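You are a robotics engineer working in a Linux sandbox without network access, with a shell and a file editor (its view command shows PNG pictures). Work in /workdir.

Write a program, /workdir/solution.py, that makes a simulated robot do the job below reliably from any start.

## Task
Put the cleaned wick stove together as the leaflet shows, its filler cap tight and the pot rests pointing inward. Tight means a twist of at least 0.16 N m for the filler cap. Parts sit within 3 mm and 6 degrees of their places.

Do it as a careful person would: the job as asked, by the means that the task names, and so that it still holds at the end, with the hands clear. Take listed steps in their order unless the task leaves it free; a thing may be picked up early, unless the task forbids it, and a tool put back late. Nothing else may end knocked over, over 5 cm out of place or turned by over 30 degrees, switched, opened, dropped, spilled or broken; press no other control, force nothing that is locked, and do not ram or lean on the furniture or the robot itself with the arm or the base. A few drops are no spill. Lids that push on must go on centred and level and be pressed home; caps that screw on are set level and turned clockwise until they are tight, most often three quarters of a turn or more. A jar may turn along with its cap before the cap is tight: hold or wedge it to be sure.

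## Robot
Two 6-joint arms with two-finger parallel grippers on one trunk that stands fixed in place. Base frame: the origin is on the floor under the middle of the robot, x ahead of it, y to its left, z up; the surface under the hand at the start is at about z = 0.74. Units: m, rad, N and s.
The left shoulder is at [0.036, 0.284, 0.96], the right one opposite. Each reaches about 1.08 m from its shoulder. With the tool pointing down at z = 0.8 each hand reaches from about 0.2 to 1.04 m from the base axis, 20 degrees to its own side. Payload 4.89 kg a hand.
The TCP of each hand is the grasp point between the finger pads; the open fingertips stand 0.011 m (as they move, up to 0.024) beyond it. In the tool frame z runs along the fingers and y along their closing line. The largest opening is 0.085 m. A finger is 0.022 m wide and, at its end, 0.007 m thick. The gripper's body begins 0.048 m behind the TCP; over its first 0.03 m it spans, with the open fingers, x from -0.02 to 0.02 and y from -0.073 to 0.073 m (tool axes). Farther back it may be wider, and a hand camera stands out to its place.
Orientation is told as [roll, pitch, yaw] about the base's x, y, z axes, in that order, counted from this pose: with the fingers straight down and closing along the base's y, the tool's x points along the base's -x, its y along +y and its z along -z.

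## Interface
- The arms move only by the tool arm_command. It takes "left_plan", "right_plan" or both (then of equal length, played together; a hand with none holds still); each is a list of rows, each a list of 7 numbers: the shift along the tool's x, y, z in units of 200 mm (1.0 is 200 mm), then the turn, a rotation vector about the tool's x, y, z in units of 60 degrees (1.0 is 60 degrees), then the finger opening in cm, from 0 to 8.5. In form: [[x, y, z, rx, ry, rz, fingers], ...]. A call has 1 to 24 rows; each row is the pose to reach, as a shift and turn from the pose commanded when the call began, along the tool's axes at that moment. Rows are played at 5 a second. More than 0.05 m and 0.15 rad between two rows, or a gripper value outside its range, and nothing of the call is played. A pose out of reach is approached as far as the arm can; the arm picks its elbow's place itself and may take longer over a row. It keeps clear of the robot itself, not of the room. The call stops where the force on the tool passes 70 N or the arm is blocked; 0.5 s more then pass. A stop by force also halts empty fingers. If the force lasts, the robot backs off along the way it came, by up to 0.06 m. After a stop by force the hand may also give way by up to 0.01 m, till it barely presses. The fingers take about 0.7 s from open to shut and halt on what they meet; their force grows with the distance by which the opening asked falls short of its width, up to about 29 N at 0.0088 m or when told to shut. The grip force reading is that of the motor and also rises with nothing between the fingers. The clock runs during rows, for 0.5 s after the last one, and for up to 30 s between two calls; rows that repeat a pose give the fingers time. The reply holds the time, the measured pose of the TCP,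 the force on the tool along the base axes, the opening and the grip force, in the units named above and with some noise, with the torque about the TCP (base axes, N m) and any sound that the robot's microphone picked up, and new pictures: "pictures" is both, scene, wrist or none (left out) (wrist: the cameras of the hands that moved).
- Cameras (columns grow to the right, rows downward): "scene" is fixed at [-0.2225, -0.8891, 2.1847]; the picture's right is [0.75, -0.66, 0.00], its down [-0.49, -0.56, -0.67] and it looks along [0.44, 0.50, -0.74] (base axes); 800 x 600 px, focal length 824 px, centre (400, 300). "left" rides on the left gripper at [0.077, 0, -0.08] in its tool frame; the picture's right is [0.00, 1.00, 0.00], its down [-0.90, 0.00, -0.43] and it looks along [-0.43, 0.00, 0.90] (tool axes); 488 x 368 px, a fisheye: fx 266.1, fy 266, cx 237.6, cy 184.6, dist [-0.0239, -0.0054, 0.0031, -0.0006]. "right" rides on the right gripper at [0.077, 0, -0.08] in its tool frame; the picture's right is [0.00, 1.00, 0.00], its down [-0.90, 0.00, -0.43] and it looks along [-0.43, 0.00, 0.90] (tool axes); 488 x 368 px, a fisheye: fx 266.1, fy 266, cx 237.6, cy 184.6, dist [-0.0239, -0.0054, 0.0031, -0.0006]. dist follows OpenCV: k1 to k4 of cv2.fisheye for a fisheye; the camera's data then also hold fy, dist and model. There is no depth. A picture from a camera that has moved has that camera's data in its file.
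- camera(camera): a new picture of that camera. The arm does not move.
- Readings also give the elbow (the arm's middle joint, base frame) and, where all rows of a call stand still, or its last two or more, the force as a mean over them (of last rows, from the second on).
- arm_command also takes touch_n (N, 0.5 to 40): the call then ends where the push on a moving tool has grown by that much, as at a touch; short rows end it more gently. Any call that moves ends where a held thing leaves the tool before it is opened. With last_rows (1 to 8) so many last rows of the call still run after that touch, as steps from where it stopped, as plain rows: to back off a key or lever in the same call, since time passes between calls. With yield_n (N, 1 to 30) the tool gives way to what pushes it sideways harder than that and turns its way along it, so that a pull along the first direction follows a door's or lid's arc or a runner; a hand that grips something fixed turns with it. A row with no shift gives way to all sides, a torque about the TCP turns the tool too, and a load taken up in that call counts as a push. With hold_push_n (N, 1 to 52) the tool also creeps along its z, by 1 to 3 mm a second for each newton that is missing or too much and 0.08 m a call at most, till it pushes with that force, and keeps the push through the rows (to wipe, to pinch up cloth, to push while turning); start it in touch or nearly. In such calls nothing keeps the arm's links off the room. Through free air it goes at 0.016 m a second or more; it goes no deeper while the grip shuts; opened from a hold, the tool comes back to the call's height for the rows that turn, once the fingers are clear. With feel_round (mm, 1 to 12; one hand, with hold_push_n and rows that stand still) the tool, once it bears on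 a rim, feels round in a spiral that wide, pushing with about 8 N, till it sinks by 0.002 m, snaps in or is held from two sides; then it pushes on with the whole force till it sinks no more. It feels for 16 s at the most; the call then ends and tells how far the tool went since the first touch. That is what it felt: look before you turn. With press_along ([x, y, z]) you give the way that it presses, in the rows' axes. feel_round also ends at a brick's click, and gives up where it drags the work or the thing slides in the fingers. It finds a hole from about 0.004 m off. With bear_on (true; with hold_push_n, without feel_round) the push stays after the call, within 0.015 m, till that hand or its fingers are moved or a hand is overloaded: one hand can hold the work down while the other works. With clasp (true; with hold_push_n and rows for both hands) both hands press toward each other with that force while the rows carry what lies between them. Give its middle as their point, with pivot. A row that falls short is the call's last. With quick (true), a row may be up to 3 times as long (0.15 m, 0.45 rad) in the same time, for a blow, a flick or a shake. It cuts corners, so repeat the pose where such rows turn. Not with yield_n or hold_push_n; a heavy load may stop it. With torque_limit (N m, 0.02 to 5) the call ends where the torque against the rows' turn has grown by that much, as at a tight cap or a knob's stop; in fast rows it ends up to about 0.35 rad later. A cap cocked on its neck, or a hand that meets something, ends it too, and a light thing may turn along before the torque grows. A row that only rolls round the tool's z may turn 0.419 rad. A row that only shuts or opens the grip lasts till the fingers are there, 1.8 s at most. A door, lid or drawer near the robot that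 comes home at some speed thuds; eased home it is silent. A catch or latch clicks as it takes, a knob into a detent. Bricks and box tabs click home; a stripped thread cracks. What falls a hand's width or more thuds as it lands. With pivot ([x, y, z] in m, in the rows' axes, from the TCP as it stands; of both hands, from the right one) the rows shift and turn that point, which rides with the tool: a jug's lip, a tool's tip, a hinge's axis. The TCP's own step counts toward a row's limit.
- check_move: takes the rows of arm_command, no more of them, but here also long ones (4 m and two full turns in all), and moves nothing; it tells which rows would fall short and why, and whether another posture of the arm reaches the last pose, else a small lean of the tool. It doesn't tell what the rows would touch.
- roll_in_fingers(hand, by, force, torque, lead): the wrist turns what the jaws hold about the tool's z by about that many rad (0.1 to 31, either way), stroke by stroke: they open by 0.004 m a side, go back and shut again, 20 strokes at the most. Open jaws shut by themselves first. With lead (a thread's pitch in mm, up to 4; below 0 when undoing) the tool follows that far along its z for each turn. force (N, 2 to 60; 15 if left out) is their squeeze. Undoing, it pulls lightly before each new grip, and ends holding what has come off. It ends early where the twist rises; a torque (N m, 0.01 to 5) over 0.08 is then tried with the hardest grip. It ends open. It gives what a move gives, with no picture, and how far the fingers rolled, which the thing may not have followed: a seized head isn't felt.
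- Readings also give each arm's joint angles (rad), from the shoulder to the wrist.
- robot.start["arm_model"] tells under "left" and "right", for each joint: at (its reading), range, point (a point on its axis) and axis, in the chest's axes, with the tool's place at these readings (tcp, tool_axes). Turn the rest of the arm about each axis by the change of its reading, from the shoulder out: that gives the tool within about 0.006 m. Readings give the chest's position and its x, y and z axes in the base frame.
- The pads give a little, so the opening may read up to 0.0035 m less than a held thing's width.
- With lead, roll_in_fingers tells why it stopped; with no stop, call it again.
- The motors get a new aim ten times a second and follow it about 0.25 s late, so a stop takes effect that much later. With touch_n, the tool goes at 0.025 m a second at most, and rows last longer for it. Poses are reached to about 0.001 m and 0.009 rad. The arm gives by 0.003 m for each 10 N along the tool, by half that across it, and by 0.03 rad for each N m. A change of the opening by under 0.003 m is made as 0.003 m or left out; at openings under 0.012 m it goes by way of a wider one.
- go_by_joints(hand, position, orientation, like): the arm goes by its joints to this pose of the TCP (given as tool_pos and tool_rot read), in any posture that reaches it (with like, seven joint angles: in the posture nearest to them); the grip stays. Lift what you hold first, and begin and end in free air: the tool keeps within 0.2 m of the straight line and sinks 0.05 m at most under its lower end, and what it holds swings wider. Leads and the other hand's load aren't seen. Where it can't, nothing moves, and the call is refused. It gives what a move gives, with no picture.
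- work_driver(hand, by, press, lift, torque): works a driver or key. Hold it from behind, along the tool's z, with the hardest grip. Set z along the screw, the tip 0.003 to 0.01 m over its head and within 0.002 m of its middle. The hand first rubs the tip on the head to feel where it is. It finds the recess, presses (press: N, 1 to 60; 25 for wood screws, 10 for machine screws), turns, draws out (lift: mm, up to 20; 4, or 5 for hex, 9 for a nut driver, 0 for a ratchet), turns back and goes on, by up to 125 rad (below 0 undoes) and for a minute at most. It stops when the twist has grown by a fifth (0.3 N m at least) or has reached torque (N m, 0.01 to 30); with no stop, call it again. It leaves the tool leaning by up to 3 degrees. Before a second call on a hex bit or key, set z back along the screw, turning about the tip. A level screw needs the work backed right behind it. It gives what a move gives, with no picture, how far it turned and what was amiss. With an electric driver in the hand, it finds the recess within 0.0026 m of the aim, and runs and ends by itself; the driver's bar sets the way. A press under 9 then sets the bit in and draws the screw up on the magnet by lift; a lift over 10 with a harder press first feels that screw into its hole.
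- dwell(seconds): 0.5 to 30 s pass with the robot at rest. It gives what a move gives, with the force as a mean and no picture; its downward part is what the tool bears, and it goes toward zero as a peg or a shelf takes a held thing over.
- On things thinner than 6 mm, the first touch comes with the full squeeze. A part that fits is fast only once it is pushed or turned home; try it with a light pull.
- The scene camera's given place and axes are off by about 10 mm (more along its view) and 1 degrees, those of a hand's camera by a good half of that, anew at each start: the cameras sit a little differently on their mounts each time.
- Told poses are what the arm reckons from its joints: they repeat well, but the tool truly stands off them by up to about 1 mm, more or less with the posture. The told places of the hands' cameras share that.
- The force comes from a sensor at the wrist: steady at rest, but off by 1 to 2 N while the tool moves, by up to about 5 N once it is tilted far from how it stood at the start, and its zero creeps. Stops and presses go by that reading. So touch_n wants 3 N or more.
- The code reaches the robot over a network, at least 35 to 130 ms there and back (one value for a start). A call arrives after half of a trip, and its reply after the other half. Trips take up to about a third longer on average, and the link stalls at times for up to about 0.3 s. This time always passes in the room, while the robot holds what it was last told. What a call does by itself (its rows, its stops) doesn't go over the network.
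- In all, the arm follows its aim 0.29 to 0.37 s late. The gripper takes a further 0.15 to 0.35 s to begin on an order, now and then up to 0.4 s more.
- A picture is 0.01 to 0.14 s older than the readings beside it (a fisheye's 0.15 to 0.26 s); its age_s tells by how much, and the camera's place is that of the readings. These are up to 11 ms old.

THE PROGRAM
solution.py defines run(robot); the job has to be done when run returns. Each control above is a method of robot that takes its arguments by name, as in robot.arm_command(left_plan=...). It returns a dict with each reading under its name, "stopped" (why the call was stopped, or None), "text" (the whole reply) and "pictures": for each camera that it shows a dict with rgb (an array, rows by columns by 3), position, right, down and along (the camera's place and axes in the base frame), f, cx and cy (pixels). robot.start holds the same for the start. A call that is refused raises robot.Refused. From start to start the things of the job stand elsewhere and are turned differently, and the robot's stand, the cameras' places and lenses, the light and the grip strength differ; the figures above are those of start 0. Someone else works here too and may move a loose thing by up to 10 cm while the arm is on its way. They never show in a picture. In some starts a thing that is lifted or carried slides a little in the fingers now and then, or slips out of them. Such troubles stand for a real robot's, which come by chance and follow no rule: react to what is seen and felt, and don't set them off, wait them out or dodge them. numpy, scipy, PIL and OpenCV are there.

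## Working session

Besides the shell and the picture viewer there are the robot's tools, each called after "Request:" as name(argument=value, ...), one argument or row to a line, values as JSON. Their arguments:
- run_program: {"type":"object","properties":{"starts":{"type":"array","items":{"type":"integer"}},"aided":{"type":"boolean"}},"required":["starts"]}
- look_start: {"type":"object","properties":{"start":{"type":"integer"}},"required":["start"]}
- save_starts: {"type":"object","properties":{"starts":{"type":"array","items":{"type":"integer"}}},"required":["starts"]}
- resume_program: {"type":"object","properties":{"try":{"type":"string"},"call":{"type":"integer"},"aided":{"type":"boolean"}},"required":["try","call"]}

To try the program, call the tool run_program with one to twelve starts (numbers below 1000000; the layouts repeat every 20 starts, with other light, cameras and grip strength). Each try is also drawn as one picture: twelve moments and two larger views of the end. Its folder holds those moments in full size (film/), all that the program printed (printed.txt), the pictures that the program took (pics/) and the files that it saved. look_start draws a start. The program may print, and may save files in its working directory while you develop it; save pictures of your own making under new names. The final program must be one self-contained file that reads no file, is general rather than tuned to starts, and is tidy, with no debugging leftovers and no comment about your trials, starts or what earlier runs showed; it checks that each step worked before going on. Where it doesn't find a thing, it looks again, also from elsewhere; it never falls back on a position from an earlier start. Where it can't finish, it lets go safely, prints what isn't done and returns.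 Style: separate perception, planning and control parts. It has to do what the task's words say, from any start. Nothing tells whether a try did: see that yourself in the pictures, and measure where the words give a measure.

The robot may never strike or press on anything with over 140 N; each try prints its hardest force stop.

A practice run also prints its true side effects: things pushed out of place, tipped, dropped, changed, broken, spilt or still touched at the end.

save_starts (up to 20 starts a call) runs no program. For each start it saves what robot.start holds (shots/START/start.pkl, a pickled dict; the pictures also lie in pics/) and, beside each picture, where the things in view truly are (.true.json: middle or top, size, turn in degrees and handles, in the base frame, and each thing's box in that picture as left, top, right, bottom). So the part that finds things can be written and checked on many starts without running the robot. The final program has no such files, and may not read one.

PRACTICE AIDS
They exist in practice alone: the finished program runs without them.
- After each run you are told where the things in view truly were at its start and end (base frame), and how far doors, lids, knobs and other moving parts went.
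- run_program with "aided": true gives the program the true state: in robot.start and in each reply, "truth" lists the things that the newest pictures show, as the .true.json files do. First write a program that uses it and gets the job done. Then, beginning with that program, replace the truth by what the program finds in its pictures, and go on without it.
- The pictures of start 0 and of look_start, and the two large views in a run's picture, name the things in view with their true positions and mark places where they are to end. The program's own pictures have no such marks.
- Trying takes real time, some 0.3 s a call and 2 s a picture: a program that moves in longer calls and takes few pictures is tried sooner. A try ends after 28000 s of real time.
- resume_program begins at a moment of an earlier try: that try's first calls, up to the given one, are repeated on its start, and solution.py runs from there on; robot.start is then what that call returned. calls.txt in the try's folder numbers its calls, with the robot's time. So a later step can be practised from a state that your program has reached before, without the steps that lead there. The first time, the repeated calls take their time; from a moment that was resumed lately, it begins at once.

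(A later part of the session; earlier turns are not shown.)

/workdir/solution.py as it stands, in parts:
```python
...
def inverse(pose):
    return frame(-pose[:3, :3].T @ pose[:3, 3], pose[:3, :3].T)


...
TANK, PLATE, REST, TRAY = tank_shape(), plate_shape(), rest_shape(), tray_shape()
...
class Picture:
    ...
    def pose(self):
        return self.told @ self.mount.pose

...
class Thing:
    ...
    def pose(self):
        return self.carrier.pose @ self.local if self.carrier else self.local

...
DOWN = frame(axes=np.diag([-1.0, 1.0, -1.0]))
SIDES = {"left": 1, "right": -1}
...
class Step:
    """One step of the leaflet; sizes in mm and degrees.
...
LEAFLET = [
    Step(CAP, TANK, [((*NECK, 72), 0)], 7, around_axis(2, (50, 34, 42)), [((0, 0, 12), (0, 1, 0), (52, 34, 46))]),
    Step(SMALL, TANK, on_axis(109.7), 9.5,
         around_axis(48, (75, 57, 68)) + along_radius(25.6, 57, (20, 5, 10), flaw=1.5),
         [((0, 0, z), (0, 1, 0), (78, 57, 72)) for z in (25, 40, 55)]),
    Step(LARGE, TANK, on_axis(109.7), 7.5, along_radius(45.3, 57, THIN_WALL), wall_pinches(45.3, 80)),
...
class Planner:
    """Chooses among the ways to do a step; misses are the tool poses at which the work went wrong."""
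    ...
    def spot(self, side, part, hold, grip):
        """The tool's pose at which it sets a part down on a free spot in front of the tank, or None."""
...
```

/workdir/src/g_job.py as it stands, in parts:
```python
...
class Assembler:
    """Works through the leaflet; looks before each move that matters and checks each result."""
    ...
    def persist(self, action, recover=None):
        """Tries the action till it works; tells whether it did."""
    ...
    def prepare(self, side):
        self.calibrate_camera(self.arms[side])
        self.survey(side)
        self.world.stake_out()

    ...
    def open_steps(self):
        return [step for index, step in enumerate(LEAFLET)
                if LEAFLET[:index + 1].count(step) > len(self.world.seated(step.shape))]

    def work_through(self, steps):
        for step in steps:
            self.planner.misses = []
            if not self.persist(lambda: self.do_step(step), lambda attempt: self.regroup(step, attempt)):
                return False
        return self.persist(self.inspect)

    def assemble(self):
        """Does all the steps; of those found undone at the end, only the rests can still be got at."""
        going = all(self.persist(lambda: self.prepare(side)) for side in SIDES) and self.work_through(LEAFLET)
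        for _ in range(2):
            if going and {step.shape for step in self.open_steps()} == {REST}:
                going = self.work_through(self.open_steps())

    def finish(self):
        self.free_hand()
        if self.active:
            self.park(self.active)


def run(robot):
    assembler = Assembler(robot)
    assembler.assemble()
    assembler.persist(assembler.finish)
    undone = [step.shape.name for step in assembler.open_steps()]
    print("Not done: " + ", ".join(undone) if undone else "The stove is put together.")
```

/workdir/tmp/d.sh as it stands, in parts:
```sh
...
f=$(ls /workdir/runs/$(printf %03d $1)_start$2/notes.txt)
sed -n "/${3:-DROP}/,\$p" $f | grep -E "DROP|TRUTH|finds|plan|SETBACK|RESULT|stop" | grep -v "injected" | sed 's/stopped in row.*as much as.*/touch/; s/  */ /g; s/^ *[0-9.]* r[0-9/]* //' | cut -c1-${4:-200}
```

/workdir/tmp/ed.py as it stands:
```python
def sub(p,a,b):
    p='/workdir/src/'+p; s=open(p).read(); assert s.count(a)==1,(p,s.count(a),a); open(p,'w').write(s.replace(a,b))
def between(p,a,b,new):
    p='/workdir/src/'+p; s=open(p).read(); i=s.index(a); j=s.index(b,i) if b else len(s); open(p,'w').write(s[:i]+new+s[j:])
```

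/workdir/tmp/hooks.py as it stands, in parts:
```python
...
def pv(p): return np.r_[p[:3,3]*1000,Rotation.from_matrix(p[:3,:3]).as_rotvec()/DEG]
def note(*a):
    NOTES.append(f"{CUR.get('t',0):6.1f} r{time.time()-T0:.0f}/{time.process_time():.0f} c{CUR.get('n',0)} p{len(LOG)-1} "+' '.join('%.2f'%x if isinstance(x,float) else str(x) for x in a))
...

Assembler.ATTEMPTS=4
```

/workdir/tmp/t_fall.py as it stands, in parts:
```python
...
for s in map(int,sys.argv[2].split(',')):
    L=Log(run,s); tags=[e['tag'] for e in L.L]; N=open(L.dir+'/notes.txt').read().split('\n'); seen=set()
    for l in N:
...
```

```bash
cd /workdir && echo 48; grep -B7 -A3 "didn't get the filler" runs/023_start48/notes.txt | cut -c1-190; echo 54; grep -B6 -A1 "sleeve isn't where" runs/023_start54/notes.txt | cut -c1-190; echo; grep -B5 -A2 "70 N\|force on the tool" runs/023_start5[13]/notes.txt | cut -d/ -f2- | cut -c1-260 | sed 's/023_start//; s/notes.txt//'
```

```text
48
 103.9 r155/33 c44 p20 plan filler cap right [ 524.1 -274.7  767.4    0.     0.   -45. ] 1.63 False
 112.0 r162/33 c46 p21       rate confirm heat shield [ 658.  -249.8  743.2    0.1   -0.     0. ] 0.62
 112.0 r162/33 c46 p21       rate confirm large burner sleeve [663.4 -86.5 744.1   0.2  -0.    0. ] 0.71
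 112.0 r162/33 c46 p21       rate confirm small burner sleeve [531.  -69.5 744.5  -0.2   0.   -0. ] 0.73
 112.0 r162/33 c46 p21       rate confirm tray [ 613.5 -168.7  739.9   -0.     0.     0.2] 0.79
 112.0 r162/33 c46 p21       rate confirm filler cap [ 523.9 -274.5  742.9    0.    -0.     0. ] 0.63
 121.3 r170/33 c49 p22       rate confirm filler cap [ 524.3 -274.6  743.    -0.2    0.     0. ] 0.62
 128.0 r178/33 c52 p22 SETBACK the fingers didn't get the filler cap
 140.6 r193/33 c60 p25 TRUTH filler cap [0.563, -0.193, 0.752] tilt 0 yaw 180.0
 140.6 r193/33 c60 p25       rate follow_tank stove tank [604.  135.1 740.1   0.    0.    5.1] 0.70
 140.6 r193/33 c60 p25       rate confirm heat shield [ 657.5 -250.   743.4   -0.     0.2   -0. ] 0.65
54
 326.3 r439/34 c136 p27 plan small burner sleeve left [524.9 -88.4 825.8  -0.   -0.  -30. ] 0.01 False
 338.3 r450/34 c139 p28       rate follow_tank stove tank [617.8 132.6 740.3   0.    0.    1.5] 0.73
 338.3 r450/34 c139 p28       rate confirm small burner sleeve [537.  -66.8 744.4  -0.1  -0.1  -0. ] 0.75
 338.3 r450/34 c139 p28       rate confirm tray [ 614.7 -169.9  739.9    0.     0.   177.6] 0.81
 338.3 r450/34 c139 p28       rate confirm flame spreader [ 528.6 -197.8  743.     0.1   -0.     0. ] 0.58
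 345.4 r458/34 c142 p29       rate confirm small burner sleeve [536.8 -64.8 744.3  -0.3  -0.1   0. ] 0.08
 345.4 r458/34 c142 p29 SETBACK the small burner sleeve isn't where it was
 363.8 r477/34 c151 p32 TRUTH small burner sleeve [0.543, -0.127, 0.784] tilt 0 yaw 180.0

51/- 127.8 r178/31 c54 p23       rate follow_held filler cap [ 577.5 -317.8  753.6   -1.6    0.2    0. ] 0.15
51/- 132.7 r185/31 c56 p24       rate follow_held filler cap [521.4  98.1 979.9   2.3   0.1  44.4] 0.64
51/- 132.7 r186/31 c56 p24       rate follow_tank stove tank [619.5  97.1 739.6   0.    0.   -0.4] 0.60
51/- 141.9 r198/31 c60 p25       rate follow_held filler cap [518.6  98.1 834.9   1.3   0.   44.7] 0.56
51/- 141.9 r198/31 c60 p25       rate follow_tank stove tank [619.8  97.5 739.5   0.    0.   -0.6] 0.52
51/: 149.8 r208/31 c65 p25    stop right [517.5  97.3 840.4  -0.3  -1.8  -0.8] w 33.60 F [0.7 0.  1.1] Tz 0.01 stopped in row 9 (right hand): the force on the tool changed by as much as was asked; the  []
51/- 149.8 r210/31 c66 p26       rate follow_held filler cap [518.9  99.3 815.5   1.9   0.7  44.3] 0.54
51/- 149.8 r210/31 c66 p26       rate follow_held filler cap [519.6  99.2 814.7   1.5   0.3  44.3] 0.53
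--
51/- 354.4 r488/35 c149 p30       rate follow_held small burner sleeve [ 563.1 -115.7  766.2   -0.3   -0.2   -0. ] 0.62
51/- 358.3 r495/35 c151 p31       rate follow_held small burner sleeve [618.   99.1 978.9  -0.1   0.4  28.5] 0.63
51/- 358.3 r495/35 c151 p31       rate follow_tank stove tank [618.4  97.6 739.9   0.    0.   -1.4] 0.64
51/- 365.5 r506/35 c154 p32       rate follow_held small burner sleeve [619.4  98.2 871.7   0.1  -0.4  28.5] 0.63
51/- 365.5 r506/35 c154 p32       rate follow_tank stove tank [618.6  97.7 740.4   0.    0.   -1.3] 0.69
51/: 373.2 r517/35 c159 p32    stop left [619.8 122.6 930.2   0.3   0.2  -1.1] w 5.30 F [-0.2  0.7  0.6] Tz 0.01 stopped in row 8 (left hand): the force on the tool changed by as much as was asked; the c []
51/- 373.2 r518/35 c160 p33       rate follow_held small burner sleeve [618.7  97.8 851.7  -0.1  -0.3  28.9] 0.68
51/- 373.2 r518/35 c160 p33       rate follow_tank stove tank [618.3  98.1 740.3   0.    0.   -1.3] 0.68
--
51/- 402.2 r553/36 c174 p37       rate follow_held large burner sleeve [ 697.9 -118.9  764.2   -0.3    0.6   -0. ] 0.73
51/- 406.0 r560/36 c176 p38       rate follow_held large burner sleeve [619.3  97.8 980.3  -0.   -0.   43.8] 0.75
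51/- 406.0 r561/37 c176 p38       rate follow_tank stove tank [618.3  99.9 739.8   0.    0.   -1.5] 0.61
51/- 413.4 r571/37 c179 p39       rate follow_held large burner sleeve [617.6 100.8 869.    0.   -0.2  43.8] 0.68
51/- 413.4 r571/37 c179 p39       rate follow_tank stove tank [618.9  99.9 739.8   0.    0.   -1.5] 0.66
51/: 421.0 r581/37 c184 p39    stop right [616.8  53.4 931.2   0.4   0.1  -1.8] w 4.10 F [ 0.9 -0.2  1.1] Tz 0.01 stopped in row 7 (right hand): the force on the tool changed by as much as was asked; the  []
51/- 421.0 r583/37 c185 p40       rate follow_held large burner sleeve [619.3  99.8 850.6  -0.1  -0.   43.3] 0.69
51/- 421.0 r583/37 c185 p40       rate follow_tank stove tank [619.1 100.  740.    0.    0.   -1.5] 0.64
--
51/- 453.2 r620/38 c199 p44       rate follow_held flame spreader [ 443.6 -202.   758.    -0.3   -0.2    0. ] 0.64
51/- 457.7 r627/38 c201 p45       rate follow_held flame spreader [616.9 100.7 970.9   0.4  -0.2  43.6] 0.61
51/- 457.7 r627/38 c201 p45       rate follow_tank stove tank [618.4  98.5 739.7   0.    0.   -1.2] 0.60
51/- 461.6 r634/38 c204 p46       rate follow_held flame spreader [618.3  98.1 943.7  -0.7   0.1  44.1] 0.66
51/- 461.6 r634/38 c204 p46       rate follow_tank stove tank [618.2  98.3 740.1  -0.    0.   -1.2] 0.60
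51/: 466.8 r641/38 c207 p46    stop left [620.2  97.9 959.5   0.4   0.1  -0.8] w 15.60 F [-0.5  0.5  1.5] Tz -0.01 stopped in row 8 (left hand): the force on the tool changed by as much as was asked; the c []
51/- 466.8 r643/38 c208 p47       rate follow_held flame spreader [619.2  98.4 923.8   0.5   0.   44.1] 0.54
51/- 466.8 r643/38 c208 p47       rate follow_held flame spreader [619.3  98.4 923.6   0.4  -0.   44.1] 0.54
--
51/- 495.6 r674/39 c222 p51       rate follow_held heat shield [ 706.9 -259.9  764.1    0.5    0.4    0. ] 0.69
51/- 500.2 r683/39 c224 p52       rate follow_held heat shield [618.1  98.6 978.9  -0.3  -0.2  -1.2] 0.63
51/- 500.2 r683/39 c224 p52       rate follow_tank stove tank [619.  100.  739.9  -0.    0.   -1.5] 0.61
51/- 507.8 r693/39 c227 p53       rate follow_held heat shield [619.3 100.3 868.5   0.    0.2  -1.7] 0.57
51/- 507.8 r694/40 c227 p53       rate follow_tank stove tank [619.2 100.2 740.4  -0.    0.   -1.5] 0.59
51/: 515.8 r705/40 c232 p53    stop right [617.1  34.2 929.    0.3  -0.7  -1.3] w 4.10 F [ 0.6  0.3 -0.5] Tz 0.04 stopped in row 9 (right hand): the force on the tool changed by as much as was asked; the  []
51/- 515.8 r707/40 c233 p54       rate follow_held heat shield [618.7  99.5 850.2  -0.4  -0.4  -1.2] 0.60
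51/- 515.8 r707/40 c233 p54       rate follow_tank stove tank [618.7 100.2 740.2  -0.    0.   -1.6] 0.61
--
51/- 554.0 r747/41 c251 p60       rate follow_held top plate [612.  426.5 764.9  -0.6   0.3   8.6] 0.65
51/- 558.5 r754/41 c253 p61       rate follow_held top plate [620.4  98.1 973.9  -0.9  -1.   -1.1] 0.67
51/- 558.5 r754/41 c253 p61       rate look_at_work stove tank [618.9  98.1 740.6  -0.    0.   -1.2] 0.57
51/- 562.1 r759/41 c256 p62       rate follow_held top plate [619.   97.8 957.4  -0.3  -0.   -1.1] 0.66
51/- 562.1 r759/41 c256 p62       rate look_at_work stove tank [618.9  98.1 740.6  -0.    0.   -1.2] 0.54
51/: 570.6 r768/41 c261 p62    stop left [656.5  28.3 960.6   2.1   0.3  28.9] w 37.90 F [-0.3  0.1 -1.5] Tz 0.01 stopped in row 12 (left hand): the force on the tool changed by as much as was asked; the  []
51/- 570.6 r770/41 c262 p63       rate follow_held top plate [618.9  98.6 933.1  -0.1   0.3  -1.1] 0.62
51/- 570.6 r770/41 c262 p63       rate look_at_work stove tank [618.9  98.1 740.6  -0.    0.   -1.2] 0.54
--
51/- 695.7 r922/72 c315 p77       rate confirm tray [621.1 395.7 740.5   0.    0.    0.4] 0.77
51/- 695.7 r922/72 c315 p77       rate confirm pot rest [549.5 286.5 742.5   0.1   0.1   0.4] 0.56
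51/- 695.7 r922/72 c315 p77       rate confirm pot rest [645.8 246.1 748.3  90.9  -3.8  -4.9] 0.45
51/- 705.0 r931/72 c318 p78       rate confirm pot rest [550.2 287.  742.6  -0.    0.2   0.3] 0.68
51/- 713.3 r941/72 c323 p79       rate follow_held pot rest [549.5 286.8 762.2   0.1  -2.   -0.1] 0.67
51/: 718.2 r948/72 c326 p79    stop left [538.1 265.3 842.6  19.3   0.    0.1] w 13.90 F [-0.8  0.6 -1.2] Tz -0.01 stopped in row 5 (left hand): the force on the tool passed its limit at 70 N (the readings []
51/- 718.2 r948/72 c326 p79 DROP pot rest h 0.07 tilt 38.00
51/- 723.7 r953/72 c329 p79 SETBACK injected drop
--
51/- 770.7 r1007/87 c347 p85       rate follow_held pot rest [738.6 251.  773.3  -0.1  -0.2  -6.7] 0.70
51/- 774.7 r1014/87 c349 p86       rate follow_held pot rest [654.8  32.5 980.   -0.2   0.4 -60.9] 0.73
51/- 774.7 r1014/87 c349 p86       rate follow_tank stove tank [619.7  97.6 740.3  -0.    0.   -0.7] 0.61
51/- 778.4 r1021/87 c352 p87       rate follow_held pot rest [656.4  32.6 959.7  -0.3  -0.2 -61. ] 0.67
51/- 778.4 r1021/88 c352 p87       rate follow_tank stove tank [619.4  97.8 740.4  -0.    0.   -0.8] 0.71
51/: 785.6 r1031/88 c356 p87    stop left [656.2  31.9 971.2   0.3   0.5 -60.7] w 13.90 F [-0.3  0.4  0.7] Tz 0.00 stopped in row 12 (left hand): the force on the tool changed by as much as was asked; the  []
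51/- 785.6 r1032/88 c357 p88       rate follow_held pot rest [655.5  33.  934.5  -0.4   0.4 -60.9] 0.62
51/- 785.6 r1032/88 c357 p88       rate follow_tank stove tank [619.1  97.9 740.2  -0.    0.   -0.8] 0.69
--
51/- 832.8 r1130/136 c376 p96 plan pot rest left [631.5 228.  763.1 -13.  -10.8 -94.8] 19.62 [417.1  97.3 766.4 -18.3 -31.7 -58.1]
51/- 864.5 r1153/136 c378 p97       rate follow_tank stove tank [618.1  97.6 740.7  -0.    0.   -1.1] 0.65
51/- 864.5 r1153/136 c378 p97       rate confirm tray [621.4 396.6 740.5   0.   -0.    0.6] 0.82
51/- 864.5 r1153/136 c378 p97       rate confirm pot rest [645.9 246.4 749.1  92.4  -3.9  -4.8] 0.55
51/- 874.5 r1163/136 c381 p98       rate confirm pot rest [646.2 245.2 749.8  92.1  -6.7  -5.1] 0.61
51/: 882.8 r1182/136 c385 p98    stop left [633.4 230.2 767.9 -12.5 -11.8 -96.6] w 60.70 F [ 0.1  0.9 -1.1] Tz -0.01 stopped in row 3 (left hand): the force on the tool changed by as much as was asked; the c []
51/- 882.8 r1182/136 c385 p98 SETBACK the pot rest doesn't come free
51/- 898.8 r1202/136 c394 p101 TRUTH pot rest [0.465, 0.274, 0.754] tilt 90 yaw 177.0; [0.634, 0.233, 0.747] tilt 90 yaw -7.0; [0.649, 0.044, 0.948] tilt 0 yaw -60.0
--
51/-1039.0 r1438/237 c422 p113       rate confirm pot rest [452.3 262.3 750.3   2.7 121.2 124.2] 0.39
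51/-1048.3 r1449/237 c425 p114       rate confirm pot rest [453.5 261.9 750.8   1.1 121.4 124.7] 0.37
51/-1056.7 r1461/237 c430 p115       rate follow_held pot rest [452.6 261.3 772.5  -5.4 118.8 121.4] 0.31
51/-1056.7 r1461/237 c430 p115       rate follow_held pot rest [453.7 259.8 766.1   2.3 120.4 124.1] 0.23
51/-1056.7 r1461/237 c430 p115       rate follow_held pot rest [452.6 259.7 760.7   2.4 117.7 123. ] 0.17
51/:1072.5 r1489/237 c433 p115    stop left [417.8  81.1 767.7   0.1  -0.2  59.9] w 25.90 F [0.1 0.3 1.3] Tz 0.01 stopped in row 24 (left hand): the force on the tool changed by as much as was asked; the  []
51/-1090.5 r1509/237 c442 p118 TRUTH pot rest [0.428, 0.099, 0.747] tilt 90 yaw -120.0; [0.634, 0.233, 0.747] tilt 90 yaw -7.0; [0.649, 0.044, 0.948] tilt 0 yaw -60.0
51/-1090.5 r1509/238 c442 p118       rate follow_tank stove tank [617.7  97.6 739.9  -0.    0.   -0.7] 0.56
--
51/-1198.3 r1641/269 c474 p127       rate follow_held pot rest [415.3 293.8 747.5  -1.   -0.4 -97.2] 0.19
51/-1203.4 r1651/269 c476 p128       rate follow_held pot rest [546.3  99.5 978.1   4.1  -0.3 178.9] 0.62
51/-1203.4 r1651/270 c476 p128       rate follow_tank stove tank [618.   97.  739.7  -0.    0.   -0.7] 0.68
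51/-1207.2 r1658/270 c479 p129       rate follow_held pot rest [544.9  98.  960.4   1.1  -0.2 179. ] 0.58
51/-1207.2 r1658/270 c479 p129       rate follow_tank stove tank [618.1  97.  740.   -0.    0.   -0.7] 0.67
51/:1215.8 r1668/270 c484 p129    stop left [546.9  97.1 963.5  -1.1  -1.4  -0.6] w 13.90 F [0.1 0.4 1.5] Tz 0.00 stopped in row 11 (left hand): the force on the tool changed by as much as was asked; the  []
51/-1215.8 r1670/270 c485 p130       rate follow_held pot rest [545.6  96.8 936.3   0.9   1.  179.4] 0.56
51/-1215.8 r1670/270 c485 p130       rate follow_held pot rest [546.3  96.9 935.7   0.4   0.8 179.4] 0.55
--
51/-1433.3 r1999/391 c550 p160       rate confirm tray [619.9 397.  740.5   0.   -0.    0.7] 0.63
51/-1433.3 r2014/407 c550 p160 finds pot rest [493.6 273.5 743.5   0.    0.  -86.6] 0.32 [489.1 459.1 744.4  12.7   3.8 -91.2] 0.28 [494.  270.8 745.6  -6.9  -9.3 -87.7] 0.28 [785.  541.2 759.2  -9.3  89.4  13. ] 0.30 [753.6 505.  750.2  45.8
51/-1433.3 r2014/407 c550 p160   found pot rest [642.6 219.5 748.2 -90.    8.6  -8.7] 0.45
51/-1433.3 r2016/408 c550 p160 plan pot rest left [635.1 243.3 761.4  -0.1  -0.1  79. ] 20.81 [416.8  96.5 769.1  18.3 -31.7  58.1]
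51/-1455.5 r2036/409 c552 p161       rate confirm tray [621.1 394.6 740.5   0.   -0.    0.8] 0.70
51/:1463.4 r2044/409 c554 p161    stop left [635.  243.7 851.5  -0.3   0.1  78.8] w 76.10 F [0.6 1.2 1. ] Tz 0.02 stopped in row 8 (left hand): the force on the tool changed by as much as was asked; the c []
51/-1463.4 r2044/409 c554 p161 SETBACK something is in the way to the pot rest
51/-1476.3 r2061/409 c562 p164 TRUTH pot rest [0.557, 0.097, 0.948] tilt 0 yaw 179.0; [0.634, 0.233, 0.747] tilt 90 yaw -7.0; [0.649, 0.044, 0.948] tilt 0 yaw -60.0
--
51/-1476.3 r2062/410 c562 p164       rate confirm pot rest [643.  220.  747.7 -90.4   8.6  -8.4] 0.43
51/-1476.3 r2064/411 c562 p164 plan pot rest left [ 636.   246.5  762.9  -13.2  -10.9 -100.2] 16.07 [ 412.1   88.2  769.8   61.8   35.7 -107.1]
51/-1484.2 r2071/412 c564 p165       rate follow_tank stove tank [617.6  96.8 740.3  -0.    0.   -0.9] 0.62
51/-1484.2 r2071/412 c564 p165       rate confirm tray [621.8 396.9 740.5   0.   -0.    0.5] 0.84
51/-1494.1 r2084/412 c567 p166       rate confirm pot rest [643.5 219.  748.4 -90.3   8.1  -7. ] 0.57
51/:1498.5 r2088/412 c569 p166    stop left [636.6 247.4 771.1 -13.2 -10.3 -99. ] w 76.10 F [-0.7  1.   0.6] Tz -0.02 stopped in row 12 (left hand): the force on the tool changed by as much as was asked; the  []
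51/-1498.5 r2088/412 c569 p166 SETBACK something is in the way to the pot rest
51/-1512.0 r2103/412 c577 p169 TRUTH pot rest [0.557, 0.097, 0.948] tilt 0 yaw 179.0; [0.634, 0.233, 0.747] tilt 90 yaw -7.0; [0.649, 0.044, 0.948] tilt 0 yaw -60.0
--
51/-1512.0 r2104/413 c577 p169       rate confirm tray [ 653.5 -206.4  740.    -0.    -0.     5.8] 0.81
51/-1512.0 r2104/413 c577 p169       rate confirm pot rest [643.6 220.1 748.6 -90.6   8.1  -6.8] 0.45
51/-1512.0 r2106/415 c577 p169 plan pot rest left [636.8 251.3 763.7 -30.9  37.7  76.3] 20.42 [408.8 101.7 772.1   0.  -38.3   0. ]
51/-1521.8 r2115/415 c580 p170       rate follow_tank stove tank [617.1  96.8 740.   -0.    0.   -0.8] 0.71
51/-1532.2 r2125/415 c583 p171       rate confirm pot rest [643.1 218.4 748.4 -90.4   7.9  -6.4] 0.47
51/:1536.5 r2129/415 c585 p171    stop left [637.8 257.2 772.3 -30.8  37.2  77. ] w 76.10 F [-1.1 -1.1  1.2] Tz -0.16 stopped in row 11 (left hand): the force on the tool changed by as much as was asked; the  []
51/-1536.5 r2129/415 c585 p171 SETBACK something is in the way to the pot rest
51/-1550.4 r2146/415 c593 p174 TRUTH pot rest [0.557, 0.097, 0.948] tilt 0 yaw 179.0; [0.634, 0.232, 0.747] tilt 90 yaw -6.0; [0.649, 0.044, 0.948] tilt 0 yaw -60.0
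--
53/- 127.6 r169/31 c54 p23       rate follow_held filler cap [ 624.1 -401.9  763.9    0.6    0.7   -0. ] 0.65
53/- 132.6 r177/31 c56 p24       rate follow_held filler cap [555.5   0.3 980.   -1.1   0.3  11.7] 0.62
53/- 132.6 r177/31 c56 p24       rate follow_tank stove tank [655.   -5.7 740.4   0.    0.   -3.3] 0.69
53/- 141.9 r191/31 c60 p25       rate follow_held filler cap [554.8   0.2 836.3   0.5  -0.1  11.8] 0.60
53/- 141.9 r191/31 c60 p25       rate follow_tank stove tank [655.   -5.4 740.3   0.    0.   -3.4] 0.61
53/: 149.7 r202/31 c65 p25    stop right [553.5   0.6 841.4  -0.5  -0.5  -3.4] w 33.50 F [0.  0.2 1. ] Tz 0.01 stopped in row 8 (right hand): the force on the tool changed by as much as was asked; the  []
53/- 149.7 r204/31 c66 p26       rate follow_held filler cap [554.1   0.9 816.3   0.7   1.7  11.3] 0.62
53/- 149.7 r204/31 c66 p26       rate follow_tank stove tank [654.6  -5.4 740.6   0.    0.   -3.5] 0.55
--
53/- 337.3 r449/32 c147 p30       rate follow_held small burner sleeve [ 599.8 -217.6  764.7   -0.3   -0.2    0. ] 0.75
53/- 341.2 r456/33 c149 p31       rate follow_held small burner sleeve [653.1  -5.4 980.9   0.3  -0.   -3.7] 0.69
53/- 341.2 r456/33 c149 p31       rate follow_tank stove tank [654.4  -4.8 740.2   0.    0.   -3.6] 0.64
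53/- 348.4 r468/33 c152 p32       rate follow_held small burner sleeve [654.4  -5.3 870.5  -0.7   0.6  -3.7] 0.62
53/- 348.4 r468/33 c152 p32       rate follow_tank stove tank [654.6  -4.5 740.2   0.    0.   -3.7] 0.71
53/: 352.4 r474/33 c154 p32    stop right [652.6 -30.9 931.5   0.7  -0.2  -4.1] w 5.20 F [-0.4 -0.2  0.9] Tz -0.01 stopped in row 9 (right hand): the force on the tool changed by as much as was asked; the  []
53/- 352.4 r475/33 c155 p33       rate follow_held small burner sleeve [655.2  -4.3 851.9   0.5  -0.6  -3.7] 0.68
53/- 352.4 r475/33 c155 p33       rate follow_tank stove tank [654.5  -4.5 740.4   0.    0.   -3.7] 0.72
--
53/- 376.0 r504/34 c168 p37       rate follow_held large burner sleeve [ 733.  -227.4  764.7   -0.1    0.2   -0. ] 0.77
53/- 379.9 r512/34 c170 p38       rate follow_held large burner sleeve [654.7  -6.5 980.6   0.    0.2  41.5] 0.75
53/- 379.9 r512/34 c170 p38       rate follow_tank stove tank [654.5  -5.  740.    0.    0.   -3.7] 0.65
53/- 387.3 r523/34 c173 p39       rate follow_held large burner sleeve [654.6  -4.6 869.3   0.2  -0.1  41.5] 0.71
53/- 387.3 r523/34 c173 p39       rate follow_tank stove tank [654.5  -4.4 740.4   0.    0.   -3.6] 0.72
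53/: 395.4 r534/34 c178 p39    stop right [650.4 -49.3 932.1   0.2  -0.2  -3.6] w 4.00 F [-0.2  0.   0.4] Tz 0.00 stopped in row 9 (right hand): the force on the tool changed by as much as was asked; the  []
53/- 395.4 r536/34 c179 p40       rate follow_held large burner sleeve [654.6  -4.  850.6  -0.2  -0.1  41.5] 0.78
53/- 395.4 r536/34 c179 p40       rate follow_tank stove tank [654.5  -4.3 740.5   0.    0.   -3.7] 0.71
--
53/- 426.4 r575/35 c194 p45       rate follow_tank stove tank [654.3  -4.7 739.9   0.    0.   -3.7] 0.63
53/- 430.5 r581/36 c197 p46       rate follow_held flame spreader [653.5  -4.7 943.6   0.2   0.3  -4. ] 0.47
53/- 430.5 r581/36 c197 p46       rate follow_held flame spreader [653.8  -4.7 943.2   0.3  -0.1  -4. ] 0.46
53/- 430.5 r581/36 c197 p46       rate follow_held flame spreader [654.1  -5.  933.3   0.4  -0.9  -4. ] 0.20
53/- 430.5 r581/36 c197 p46       rate follow_tank stove tank [654.2  -4.5 739.7  -0.    0.   -3.7] 0.64
53/: 438.7 r593/36 c202 p46    stop right [655.9  -4.8 959.3   0.1   0.2  -3.4] w 15.60 F [-0.6 -0.1  0.2] Tz 0.00 stopped in row 9 (right hand): the force on the tool changed by as much as was asked; the  []
53/- 438.7 r594/36 c203 p47       rate follow_held flame spreader [655.8  -4.5 923.8   0.1  -0.5  -3.4] 0.43
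53/- 438.7 r594/36 c203 p47       rate follow_held flame spreader [654.5  -4.4 923.6  -1.9  -4.   -3.4] 0.40
--
53/- 464.3 r623/37 c216 p51       rate follow_held heat shield [ 738.8 -371.5  762.9    0.5   -0.6    0. ] 0.61
53/- 469.1 r630/37 c218 p52       rate follow_held heat shield [655.3  -5.1 982.8  -0.7   0.6  11. ] 0.71
53/- 469.1 r630/37 c218 p52       rate follow_tank stove tank [654.8  -4.8 739.8  -0.    0.   -3.8] 0.68
53/- 476.5 r640/37 c221 p53       rate follow_held heat shield [655.6  -6.3 869.4  -0.8   0.1  11.1] 0.67
53/- 476.5 r640/37 c221 p53       rate follow_tank stove tank [654.5  -4.4 740.9  -0.    0.   -3.7] 0.64
53/: 484.6 r652/37 c226 p53    stop right [648.2 -69.2 929.3   0.6  -0.4  -3.3] w 4.00 F [-0.5  0.3  0.6] Tz 0.00 stopped in row 8 (right hand): the force on the tool changed by as much as was asked; the  []
53/- 484.6 r655/37 c227 p54       rate follow_held heat shield [654.2  -5.3 850.9  -0.4  -0.2  11.6] 0.69
53/- 484.6 r655/38 c227 p54       rate follow_tank stove tank [654.2  -4.6 740.8  -0.    0.   -3.8] 0.63
--
53/- 524.3 r701/39 c245 p60       rate follow_held top plate [658.6 322.1 764.9  -0.6   0.1   7.1] 0.71
53/- 531.6 r710/39 c248 p61       rate follow_held top plate [ 654.4   -7.   979.4   -0.2   -0.6 -123.9] 0.75
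53/- 531.6 r710/39 c248 p61       rate look_at_work stove tank [654.2  -7.3 741.4  -0.    0.   -4. ] 0.71
53/- 535.4 r716/39 c251 p62       rate follow_held top plate [ 654.5   -7.7  958.8   -0.1    0.1 -124.4] 0.77
53/- 535.4 r716/39 c251 p62       rate look_at_work stove tank [654.2  -7.3 741.4  -0.    0.   -4. ] 0.70
53/: 543.9 r727/39 c256 p62    stop left [575.3  -1.4 958.4   0.3   0.  -93.9] w 38.00 F [-1.3 -0.4 -2.2] Tz -0.03 stopped in row 11 (left hand): the force on the tool changed by as much as was asked; the  []
53/- 543.9 r729/39 c257 p63       rate follow_held top plate [ 654.    -7.5  933.3   -0.2    0.3 -124.1] 0.74
53/- 543.9 r729/39 c257 p63       rate look_at_work stove tank [654.2  -7.3 741.4  -0.    0.   -4. ] 0.70
--
53/- 670.6 r882/69 c310 p77       rate confirm pot rest [680.5 187.3 751.8  91.5   7.2   7.6] 0.72
53/- 680.0 r890/69 c313 p78       rate confirm pot rest [594.  181.8 743.8  -0.1   0.1  -0.4] 0.74
53/- 688.2 r899/69 c318 p79       rate follow_held pot rest [593.6 182.1 764.7  -1.    0.1  -1.3] 0.55
53/- 688.2 r899/69 c318 p79       rate follow_held pot rest [593.9 182.1 764.3  -1.   -0.2  -1.4] 0.55
53/- 688.2 r899/69 c318 p79       rate follow_held pot rest [594.9 184.2 754.4   3.1   3.   -1.6] 0.35
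53/: 693.6 r907/69 c321 p79    stop left [597.6 208.7 823.1  31.5  -1.5  -1. ] w 14.00 F [-1.8  1.1  1.2] Tz -0.07 stopped in row 7 (left hand): the force on the tool passed its limit at 70 N (the readings []
53/- 693.6 r907/69 c321 p79 DROP pot rest h 0.05 tilt 38.00
53/- 699.8 r914/69 c324 p79 SETBACK injected drop
--
53/- 735.0 r948/71 c342 p85       rate follow_held pot rest [601.4 218.7 764.    0.4   0.2  -2.1] 0.65
53/- 739.4 r955/71 c344 p86       rate follow_held pot rest [692.3  50.3 981.   -0.1  -0.3  56.7] 0.68
53/- 739.4 r955/71 c344 p86       rate follow_tank stove tank [653.7 -11.5 741.4  -0.    0.   -3.2] 0.75
53/- 743.0 r961/72 c347 p87       rate follow_held pot rest [694.3  49.9 962.   -0.7  -0.4  56.6] 0.67
53/- 743.0 r961/72 c347 p87       rate follow_tank stove tank [653.8 -11.8 741.7  -0.    0.   -3.2] 0.75
53/: 751.6 r971/72 c352 p87    stop left [694.7  49.9 964.   -0.7   0.9  57.8] w 14.00 F [-0.4  0.3  0.1] Tz -0.02 stopped in row 11 (left hand): the force on the tool changed by as much as was asked; the  []
53/- 751.6 r973/72 c353 p88       rate follow_held pot rest [694.7  50.2 934.9  -0.1  -0.2  56.8] 0.57
53/- 751.6 r973/72 c353 p88       rate follow_tank stove tank [653.8 -11.7 741.4  -0.    0.   -3.2] 0.69
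--
53/- 769.9 r999/82 c358 p90       rate confirm pot rest [680.2 188.7 751.1  92.1   6.8   6.7] 0.77
53/- 779.2 r1007/82 c361 p91       rate confirm pot rest [772.5 231.5 751.8 -91.   -0.9  -0.3] 0.55
53/- 787.9 r1017/82 c366 p92       rate follow_held pot rest [771.7 231.  772.5 -91.8  -2.9  -2.6] 0.43
53/- 787.9 r1017/82 c366 p92       rate follow_held pot rest [772.1 231.1 771.7 -91.4  -3.2  -3. ] 0.42
53/- 787.9 r1018/82 c366 p92       rate follow_held pot rest [771.  232.6 759.5 -90.2   1.4  -1.1] 0.30
53/: 807.2 r1045/82 c371 p92    stop left [450.6  -9.4 765.    0.3  -0.  120.1] w 26.00 F [-0.5 -0.5  0. ] Tz -0.03 stopped in row 3 (left hand): the force on the tool changed by as much as was asked; the c []
53/- 822.8 r1061/82 c380 p95 TRUTH pot rest [0.688, 0.04, 0.948] tilt 0 yaw 58.0; [0.671, 0.173, 0.751] tilt 90 yaw 10.0; [0.452, -0.012, 0.747] tilt 90 yaw 120.0
53/- 822.8 r1061/83 c380 p95       rate follow_tank stove tank [654.6 -14.3 742.   -0.    0.   -3.1] 0.65
--
53/- 886.7 r1139/102 c398 p101       rate confirm tray [663.5 286.  741.3   0.   -0.   -0.5] 0.80
53/- 886.7 r1139/102 c398 p101       rate confirm pot rest [678.7 186.3 751.8  91.6   8.2   6.2] 0.68
53/- 886.7 r1139/102 c398 p101       rate confirm pot rest [502.6  28.  750.1 -47.6 -98.4  95.5] 0.62
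53/- 897.5 r1151/102 c401 p102       rate confirm pot rest [504.7  26.4 749.2 -47.4 -97.9  94.7] 0.61
53/- 906.0 r1162/103 c406 p103       rate follow_held pot rest [506.7  26.7 766.2 -47.2 -96.7  95.1] 0.59
53/: 927.0 r1195/103 c411 p103    stop left [434.2  66.6 772.4   0.2 -32.8  -0. ] w 60.50 F [ 0.1 -1.   0.1] Tz -0.01 stopped in row 3 (left hand): the force on the tool changed by as much as was asked; the c []
53/- 939.4 r1212/103 c419 p106 TRUTH pot rest [0.688, 0.04, 0.948] tilt 0 yaw 58.0; [0.671, 0.173, 0.751] tilt 90 yaw 10.0; [0.45, 0.067, 0.753] tilt 0 yaw -90.0
53/- 939.4 r1212/103 c419 p106       rate follow_tank stove tank [654.1 -14.4 741.8   0.    0.   -3.3] 0.66
--
53/- 974.2 r1260/105 c432 p110       rate follow_tank stove tank [655.2 -11.5 741.    0.    0.   -2.8] 0.66
53/- 978.2 r1269/105 c435 p111       rate follow_held pot rest [582.4  -8.1 960.4   0.6  -0.6 177.1] 0.53
53/- 978.2 r1269/105 c435 p111       rate follow_held pot rest [582.7  -8.1 960.    0.6  -0.6 177.1] 0.54
53/- 978.2 r1269/105 c435 p111       rate follow_held pot rest [582.3  -7.8 949.9   0.8  -1.8 176.8] 0.20
53/- 978.2 r1269/106 c435 p111       rate follow_tank stove tank [655.2 -11.5 740.9   0.    0.   -2.9] 0.66
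53/: 987.1 r1285/106 c440 p111    stop right [580.9  -8.9 963.4  -0.3   0.6  -3. ] w 14.00 F [-0.1 -0.4  1. ] Tz 0.01 stopped in row 12 (right hand): the force on the tool changed by as much as was asked; the []
53/- 987.1 r1287/106 c441 p112       rate follow_held pot rest [581.6  -8.5 935.    0.5  -0.6 176.3] 0.34
53/- 987.1 r1287/106 c441 p112       rate follow_held pot rest [580.4  -8.2 927.9  -3.    1.  177. ] 0.13
--
53/- 991.9 r1304/114 c444 p113 plan pot rest left [671.3 168.1 768.  -22.1 -23.9 -79. ] 14.82 [442.8 -10.3 763.  -25.5 -25.5 -87.4]
53/-1009.3 r1321/114 c447 p114       rate follow_tank stove tank [653.9 -11.8 741.9   0.    0.   -3.1] 0.63
53/-1009.3 r1321/114 c447 p114       rate confirm pot rest [682.5 187.7 752.3  91.1   7.5   6. ] 0.77
53/-1019.3 r1331/114 c450 p115       rate confirm pot rest [681.3 187.8 752.1  90.1   6.9   6.8] 0.71
53/-1027.7 r1342/114 c455 p116       rate follow_held pot rest [680.5 187.7 772.3  89.9   5.7   6.3] 0.68
53/:1044.5 r1365/114 c459 p116    stop left [443.  -10.6 763.7 -25.5 -25.4 -87.3] w 60.50 F [-1.1 -0.8 -2.3] Tz 0.08 stopped in row 3 (left hand): the force on the tool changed by as much as was asked; the c []
53/-1060.2 r1384/114 c468 p119 TRUTH pot rest [0.687, 0.04, 0.948] tilt 0 yaw 58.0; [0.442, -0.007, 0.747] tilt 90 yaw 0.0; [0.592, -0.01, 0.948] tilt 0 yaw 177.0
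53/-1060.2 r1385/115 c468 p119       rate follow_tank stove tank [654.8 -14.2 741.7   0.    0.   -3.3] 0.65
--
53/-1073.1 r1399/117 c471 p120       rate follow_tank stove tank [655.3 -11.6 740.6   0.    0.   -3.1] 0.58
53/-1073.1 r1399/117 c471 p120       rate confirm tray [665.7 285.2 741.3   0.   -0.   -0.4] 0.74
53/-1073.1 r1399/117 c471 p120       rate confirm pot rest [454.6   6.4 747.3  88.9  -1.6  -0.2] 0.63
53/-1083.3 r1409/117 c474 p121       rate confirm pot rest [454.7   7.6 746.5  89.7  -0.9   0. ] 0.65
53/-1092.4 r1421/117 c479 p122       rate follow_held pot rest [454.6   9.6 766.   90.2   0.4  -0.2] 0.63
53/:1110.2 r1445/117 c483 p122    stop right [443.4   2.  766.8 -45.7  45.8  80.8] w 60.50 F [ 0.3 -3.3  2. ] Tz -0.04 stopped in row 4 (right hand): the force on the tool changed by as much as was asked; the  []
53/-1126.9 r1465/117 c492 p125 TRUTH pot rest [0.687, 0.04, 0.948] tilt 0 yaw 58.0; [0.444, -0.014, 0.753] tilt 0 yaw -1.0; [0.592, -0.01, 0.948] tilt 0 yaw 177.0
53/-1126.9 r1466/118 c492 p125       rate follow_tank stove tank [655.2 -11.9 740.6   0.    0.   -3. ] 0.65
--
53/-1149.5 r1492/119 c502 p128       rate follow_held pot rest [456.6 -13.  759.    0.1  -0.5  -1.9] 0.66
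53/-1154.0 r1501/119 c504 p129       rate follow_held pot rest [688.7 -76.1 981.2  -0.1   0.  -62.3] 0.64
53/-1154.0 r1501/119 c504 p129       rate follow_tank stove tank [655.4 -11.2 740.8   0.    0.   -2.7] 0.67
53/-1157.9 r1508/120 c507 p130       rate follow_held pot rest [689.3 -77.1 960.5   0.2  -0.1 -63. ] 0.61
53/-1157.9 r1508/120 c507 p130       rate follow_tank stove tank [655.8 -11.4 740.8   0.    0.   -2.8] 0.68
53/:1166.7 r1522/120 c512 p130    stop right [689.4 -79.4 960.9   0.2   1.2 -62.7] w 14.00 F [-0.3  0.   0.6] Tz 0.01 stopped in row 11 (right hand): the force on the tool changed by as much as was asked; the []
53/-1166.7 r1524/120 c513 p131       rate follow_held pot rest [688.5 -78.1 935.   -1.6   0.9 -62.7] 0.61
53/-1166.7 r1524/120 c513 p131       rate follow_tank stove tank [655.5 -11.5 741.    0.    0.   -2.8] 0.64
```

```bash
cd /workdir && echo 50; grep -E "plan|slipped|left the tool" runs/023_start50/notes.txt | grep -B2 slipped | sed 's/stopped in row.*//; s/  */ /g' | cut -d' ' -f2,5- | cut -c1-150; echo 48; grep -B4 -A1 "refused" runs/023_start48/notes.txt | sed 's/  */ /g' | cut -d' ' -f2,5- | cut -c1-250;  grep -E "plan|SETBACK|TRUTH" runs/023_start48/notes.txt | grep -B2 "in the way\|didn't get the pot" | sed 's/  */ /g' | cut -d' ' -f2,5- | cut -c1-170
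```

```text
50
730.8 p89 plan pot rest left [681.8 229.4 772.3 0.2 -0.1 1.4] 1.54 False
753.7 p92 stop left [682.2 229.6 974.8 -0.4 -0.3 1.2] w 0.00 F [-1.2 0. -0.1] Tz 0.02 
753.7 p92 SETBACK the part slipped out of the fingers
--
892.4 p108 plan pot rest left [465.9 52.5 763.8 -8. -29.3 -30. ] 2.82 [468. 58.8 767.6 -46.7 46.7 80.9]
925.1 p111 stop left [ 466.3 52.6 1014.6 -25.3 -20.7 -2.2] w 40.00 F [-2.1 -2.4 -0.7] Tz 0.26 
925.1 p111 SETBACK the part slipped out of the fingers
--
r1346/95 plan pot rest right [465.1 -36.4 767.9 -1.3 -0.8 29.3] 0.03 False
r1377/95 stop right [465.6 -36.9 984.2 -1.2 -0.7 28.8] w 0.00 F [-0.4 0.5 -0.2] Tz 0.00 
r1377/95 SETBACK the part slipped out of the fingers
48
r1503/135 rate confirm pot rest [402.3 149.2 746.4 88.5 0.9 0.7] 0.62
r1513/135 rate confirm pot rest [402.1 149.8 746.3 89.7 1.3 1.1] 0.74
r1524/135 rate follow_held pot rest [401.7 150.6 766.9 90.4 2. 1. ] 0.66
r1538/135 stop right [382.2 136.2 946.5 -73.3 20.2 133.6] w 60.40 F [-0.8 0.4 -0.2] Tz -0.05 ['right hand out of reach, approached as far as the arm can: row 14 (row 14: the arm would meet the other arm; short by 0.007 m and 0.0 rad)']
r1538/135 SETBACK the right arm refused a move: row 1 steps farther than a row can; nothing moved
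r1571/135 stop right [426. 42.4 766.3 45.6 45.7 -81.5] w 60.40 F [-0.8 0.6 -0.3] Tz -0.27 stopped in row 4 (right hand): the force on the tool changed by as much as was asked; the []
838.6 p100 plan pot rest left [404.7 134.5 767.6 -1. 0.9 -1. ] 0.17 False
882.2 p107 plan pot rest left [510.8 313.7 770.2 -0.8 0.1 -9.1] 15.62 [398.8 137.3 764.8 0. 0. -30. ]
909.5 p109 SETBACK something is in the way to the pot rest
920.7 p112 TRUTH pot rest [0.506, 0.314, 0.756] tilt 90 yaw -7.0; [0.632, 0.188, 0.948] tilt 0 yaw 64.0; [0.64, 0.082, 0.948] tilt 0 yaw -56.0
920.7 p112 plan pot rest left [514. 313.4 771.2 -22.4 2.2 170.6] 18.82 [388.7 133.5 771.3 0. 0. -30. ]
952.6 p114 SETBACK something is in the way to the pot rest
970.5 p117 TRUTH pot rest [0.506, 0.315, 0.756] tilt 90 yaw -7.0; [0.632, 0.188, 0.948] tilt 0 yaw 64.0; [0.64, 0.082, 0.948] tilt 0 yaw -56.0
970.5 p117 plan pot rest left [517.6 313.1 771.8 1.7 30. -9.2] 19.61 [397.2 137.1 775.5 0. 0. -30. ]
r1326/115 SETBACK the fingers didn't get the pot rest
r1344/115 TRUTH pot rest [0.505, 0.315, 0.756] tilt 90 yaw -2.0; [0.632, 0.188, 0.948] tilt 0 yaw 64.0; [0.64, 0.082, 0.948] tilt 0 yaw -56.0
r1355/126 plan pot rest left [509.3 315.8 770.3 -0. 0. -4.9] 18.90 [398.8 136.5 765.4 0. 0. -30. ]
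r1393/126 SETBACK the fingers didn't get the pot rest
```

```bash
cd /workdir && cp -r src src_v4 && sed -i '/^ *note(/d' src/*.py && cat >> tmp/hooks.py <<'E'
_pl=Planner.plan
def _plan(self,step):
    t=_pl(self,step)
    if t: note("plan",step.shape.name,t.side,pv(t.part.pose@t.grip.pose@DOWN),float(t.cost),t.spot is not None and pv(t.spot@DOWN))
    return t
Planner.plan=_plan
_si=Step.sits
def _sits(self,seat,pose):
    r=_si(self,seat,pose); note("seated",self.shape.name,pv(inverse(seat)@pose),r); return r
Step.sits=_sits
E
sed -i 's/^Assembler.ATTEMPTS=4//' tmp/hooks.py
cd tmp && cat > e3.py <<'E'
from ed import *
between('g_job.py','    def assemble(self):','    def finish(self):','''    def assemble(self):
        """Does all the steps and tells whether the stove passed its last look-over.

        Of the parts that are found out of place then, only the rests can still be got at.
        """
        going = all(self.persist(lambda: self.prepare(side)) for side in SIDES) and self.work_through(LEAFLET)
        for _ in range(2):
            if going and {step.shape for step in self.open_steps()} == {REST}:
                going = self.work_through(self.open_steps())
        return going

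''')
between('g_job.py','def run(robot):',None,'''def run(robot):
    assembler = Assembler(robot)
    inspected = assembler.assemble()
    cleared = assembler.persist(assembler.finish)
    undone = [step.shape.name for step in assembler.open_steps()]
    undone += ["the last look-over"] * (not inspected) + ["drawing the hands clear"] * (not cleared)
    print("Not done: " + ", ".join(undone) if undone else "The stove is put together.")
''')
E
python3 e3.py; cd ..; cat > tmp/final.sh <<'E'
#!/bin/bash
cd /workdir; cat src/[a-x]_*.py > solution.py; python3 -m pyflakes solution.py; python3 -c "import solution"; awk 'length>120{print FILENAME":"FNR": "length}' src/*.py
E
chmod +x tmp/final.sh; tmp/final.sh; python3 - <<'E'
import re,ast
s=open('/workdir/solution.py').read(); t=ast.parse(s); names=set()
for n in ast.walk(t):
    if isinstance(n,(ast.FunctionDef,ast.ClassDef)): names.add(n.name)
    if isinstance(n,ast.Attribute) and isinstance(n.ctx,ast.Store): names.add(n.attr)
    if isinstance(n,ast.Name) and isinstance(n.ctx,ast.Store): names.add(n.id)
print([n for n in names if len(re.findall(r'\b'+n+r'\b',s))<2])
E
python3 -m pycodestyle --max-line-length=120 solution.py 2>&1 | head -20; wc -l solution.py
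```

```text
src/c_fit.py:212: 121
src/e_b_plan.py:206: 121
[]
python3.13: No module named pycodestyle
1678 solution.py
python3.13: No module named pyflakes
```

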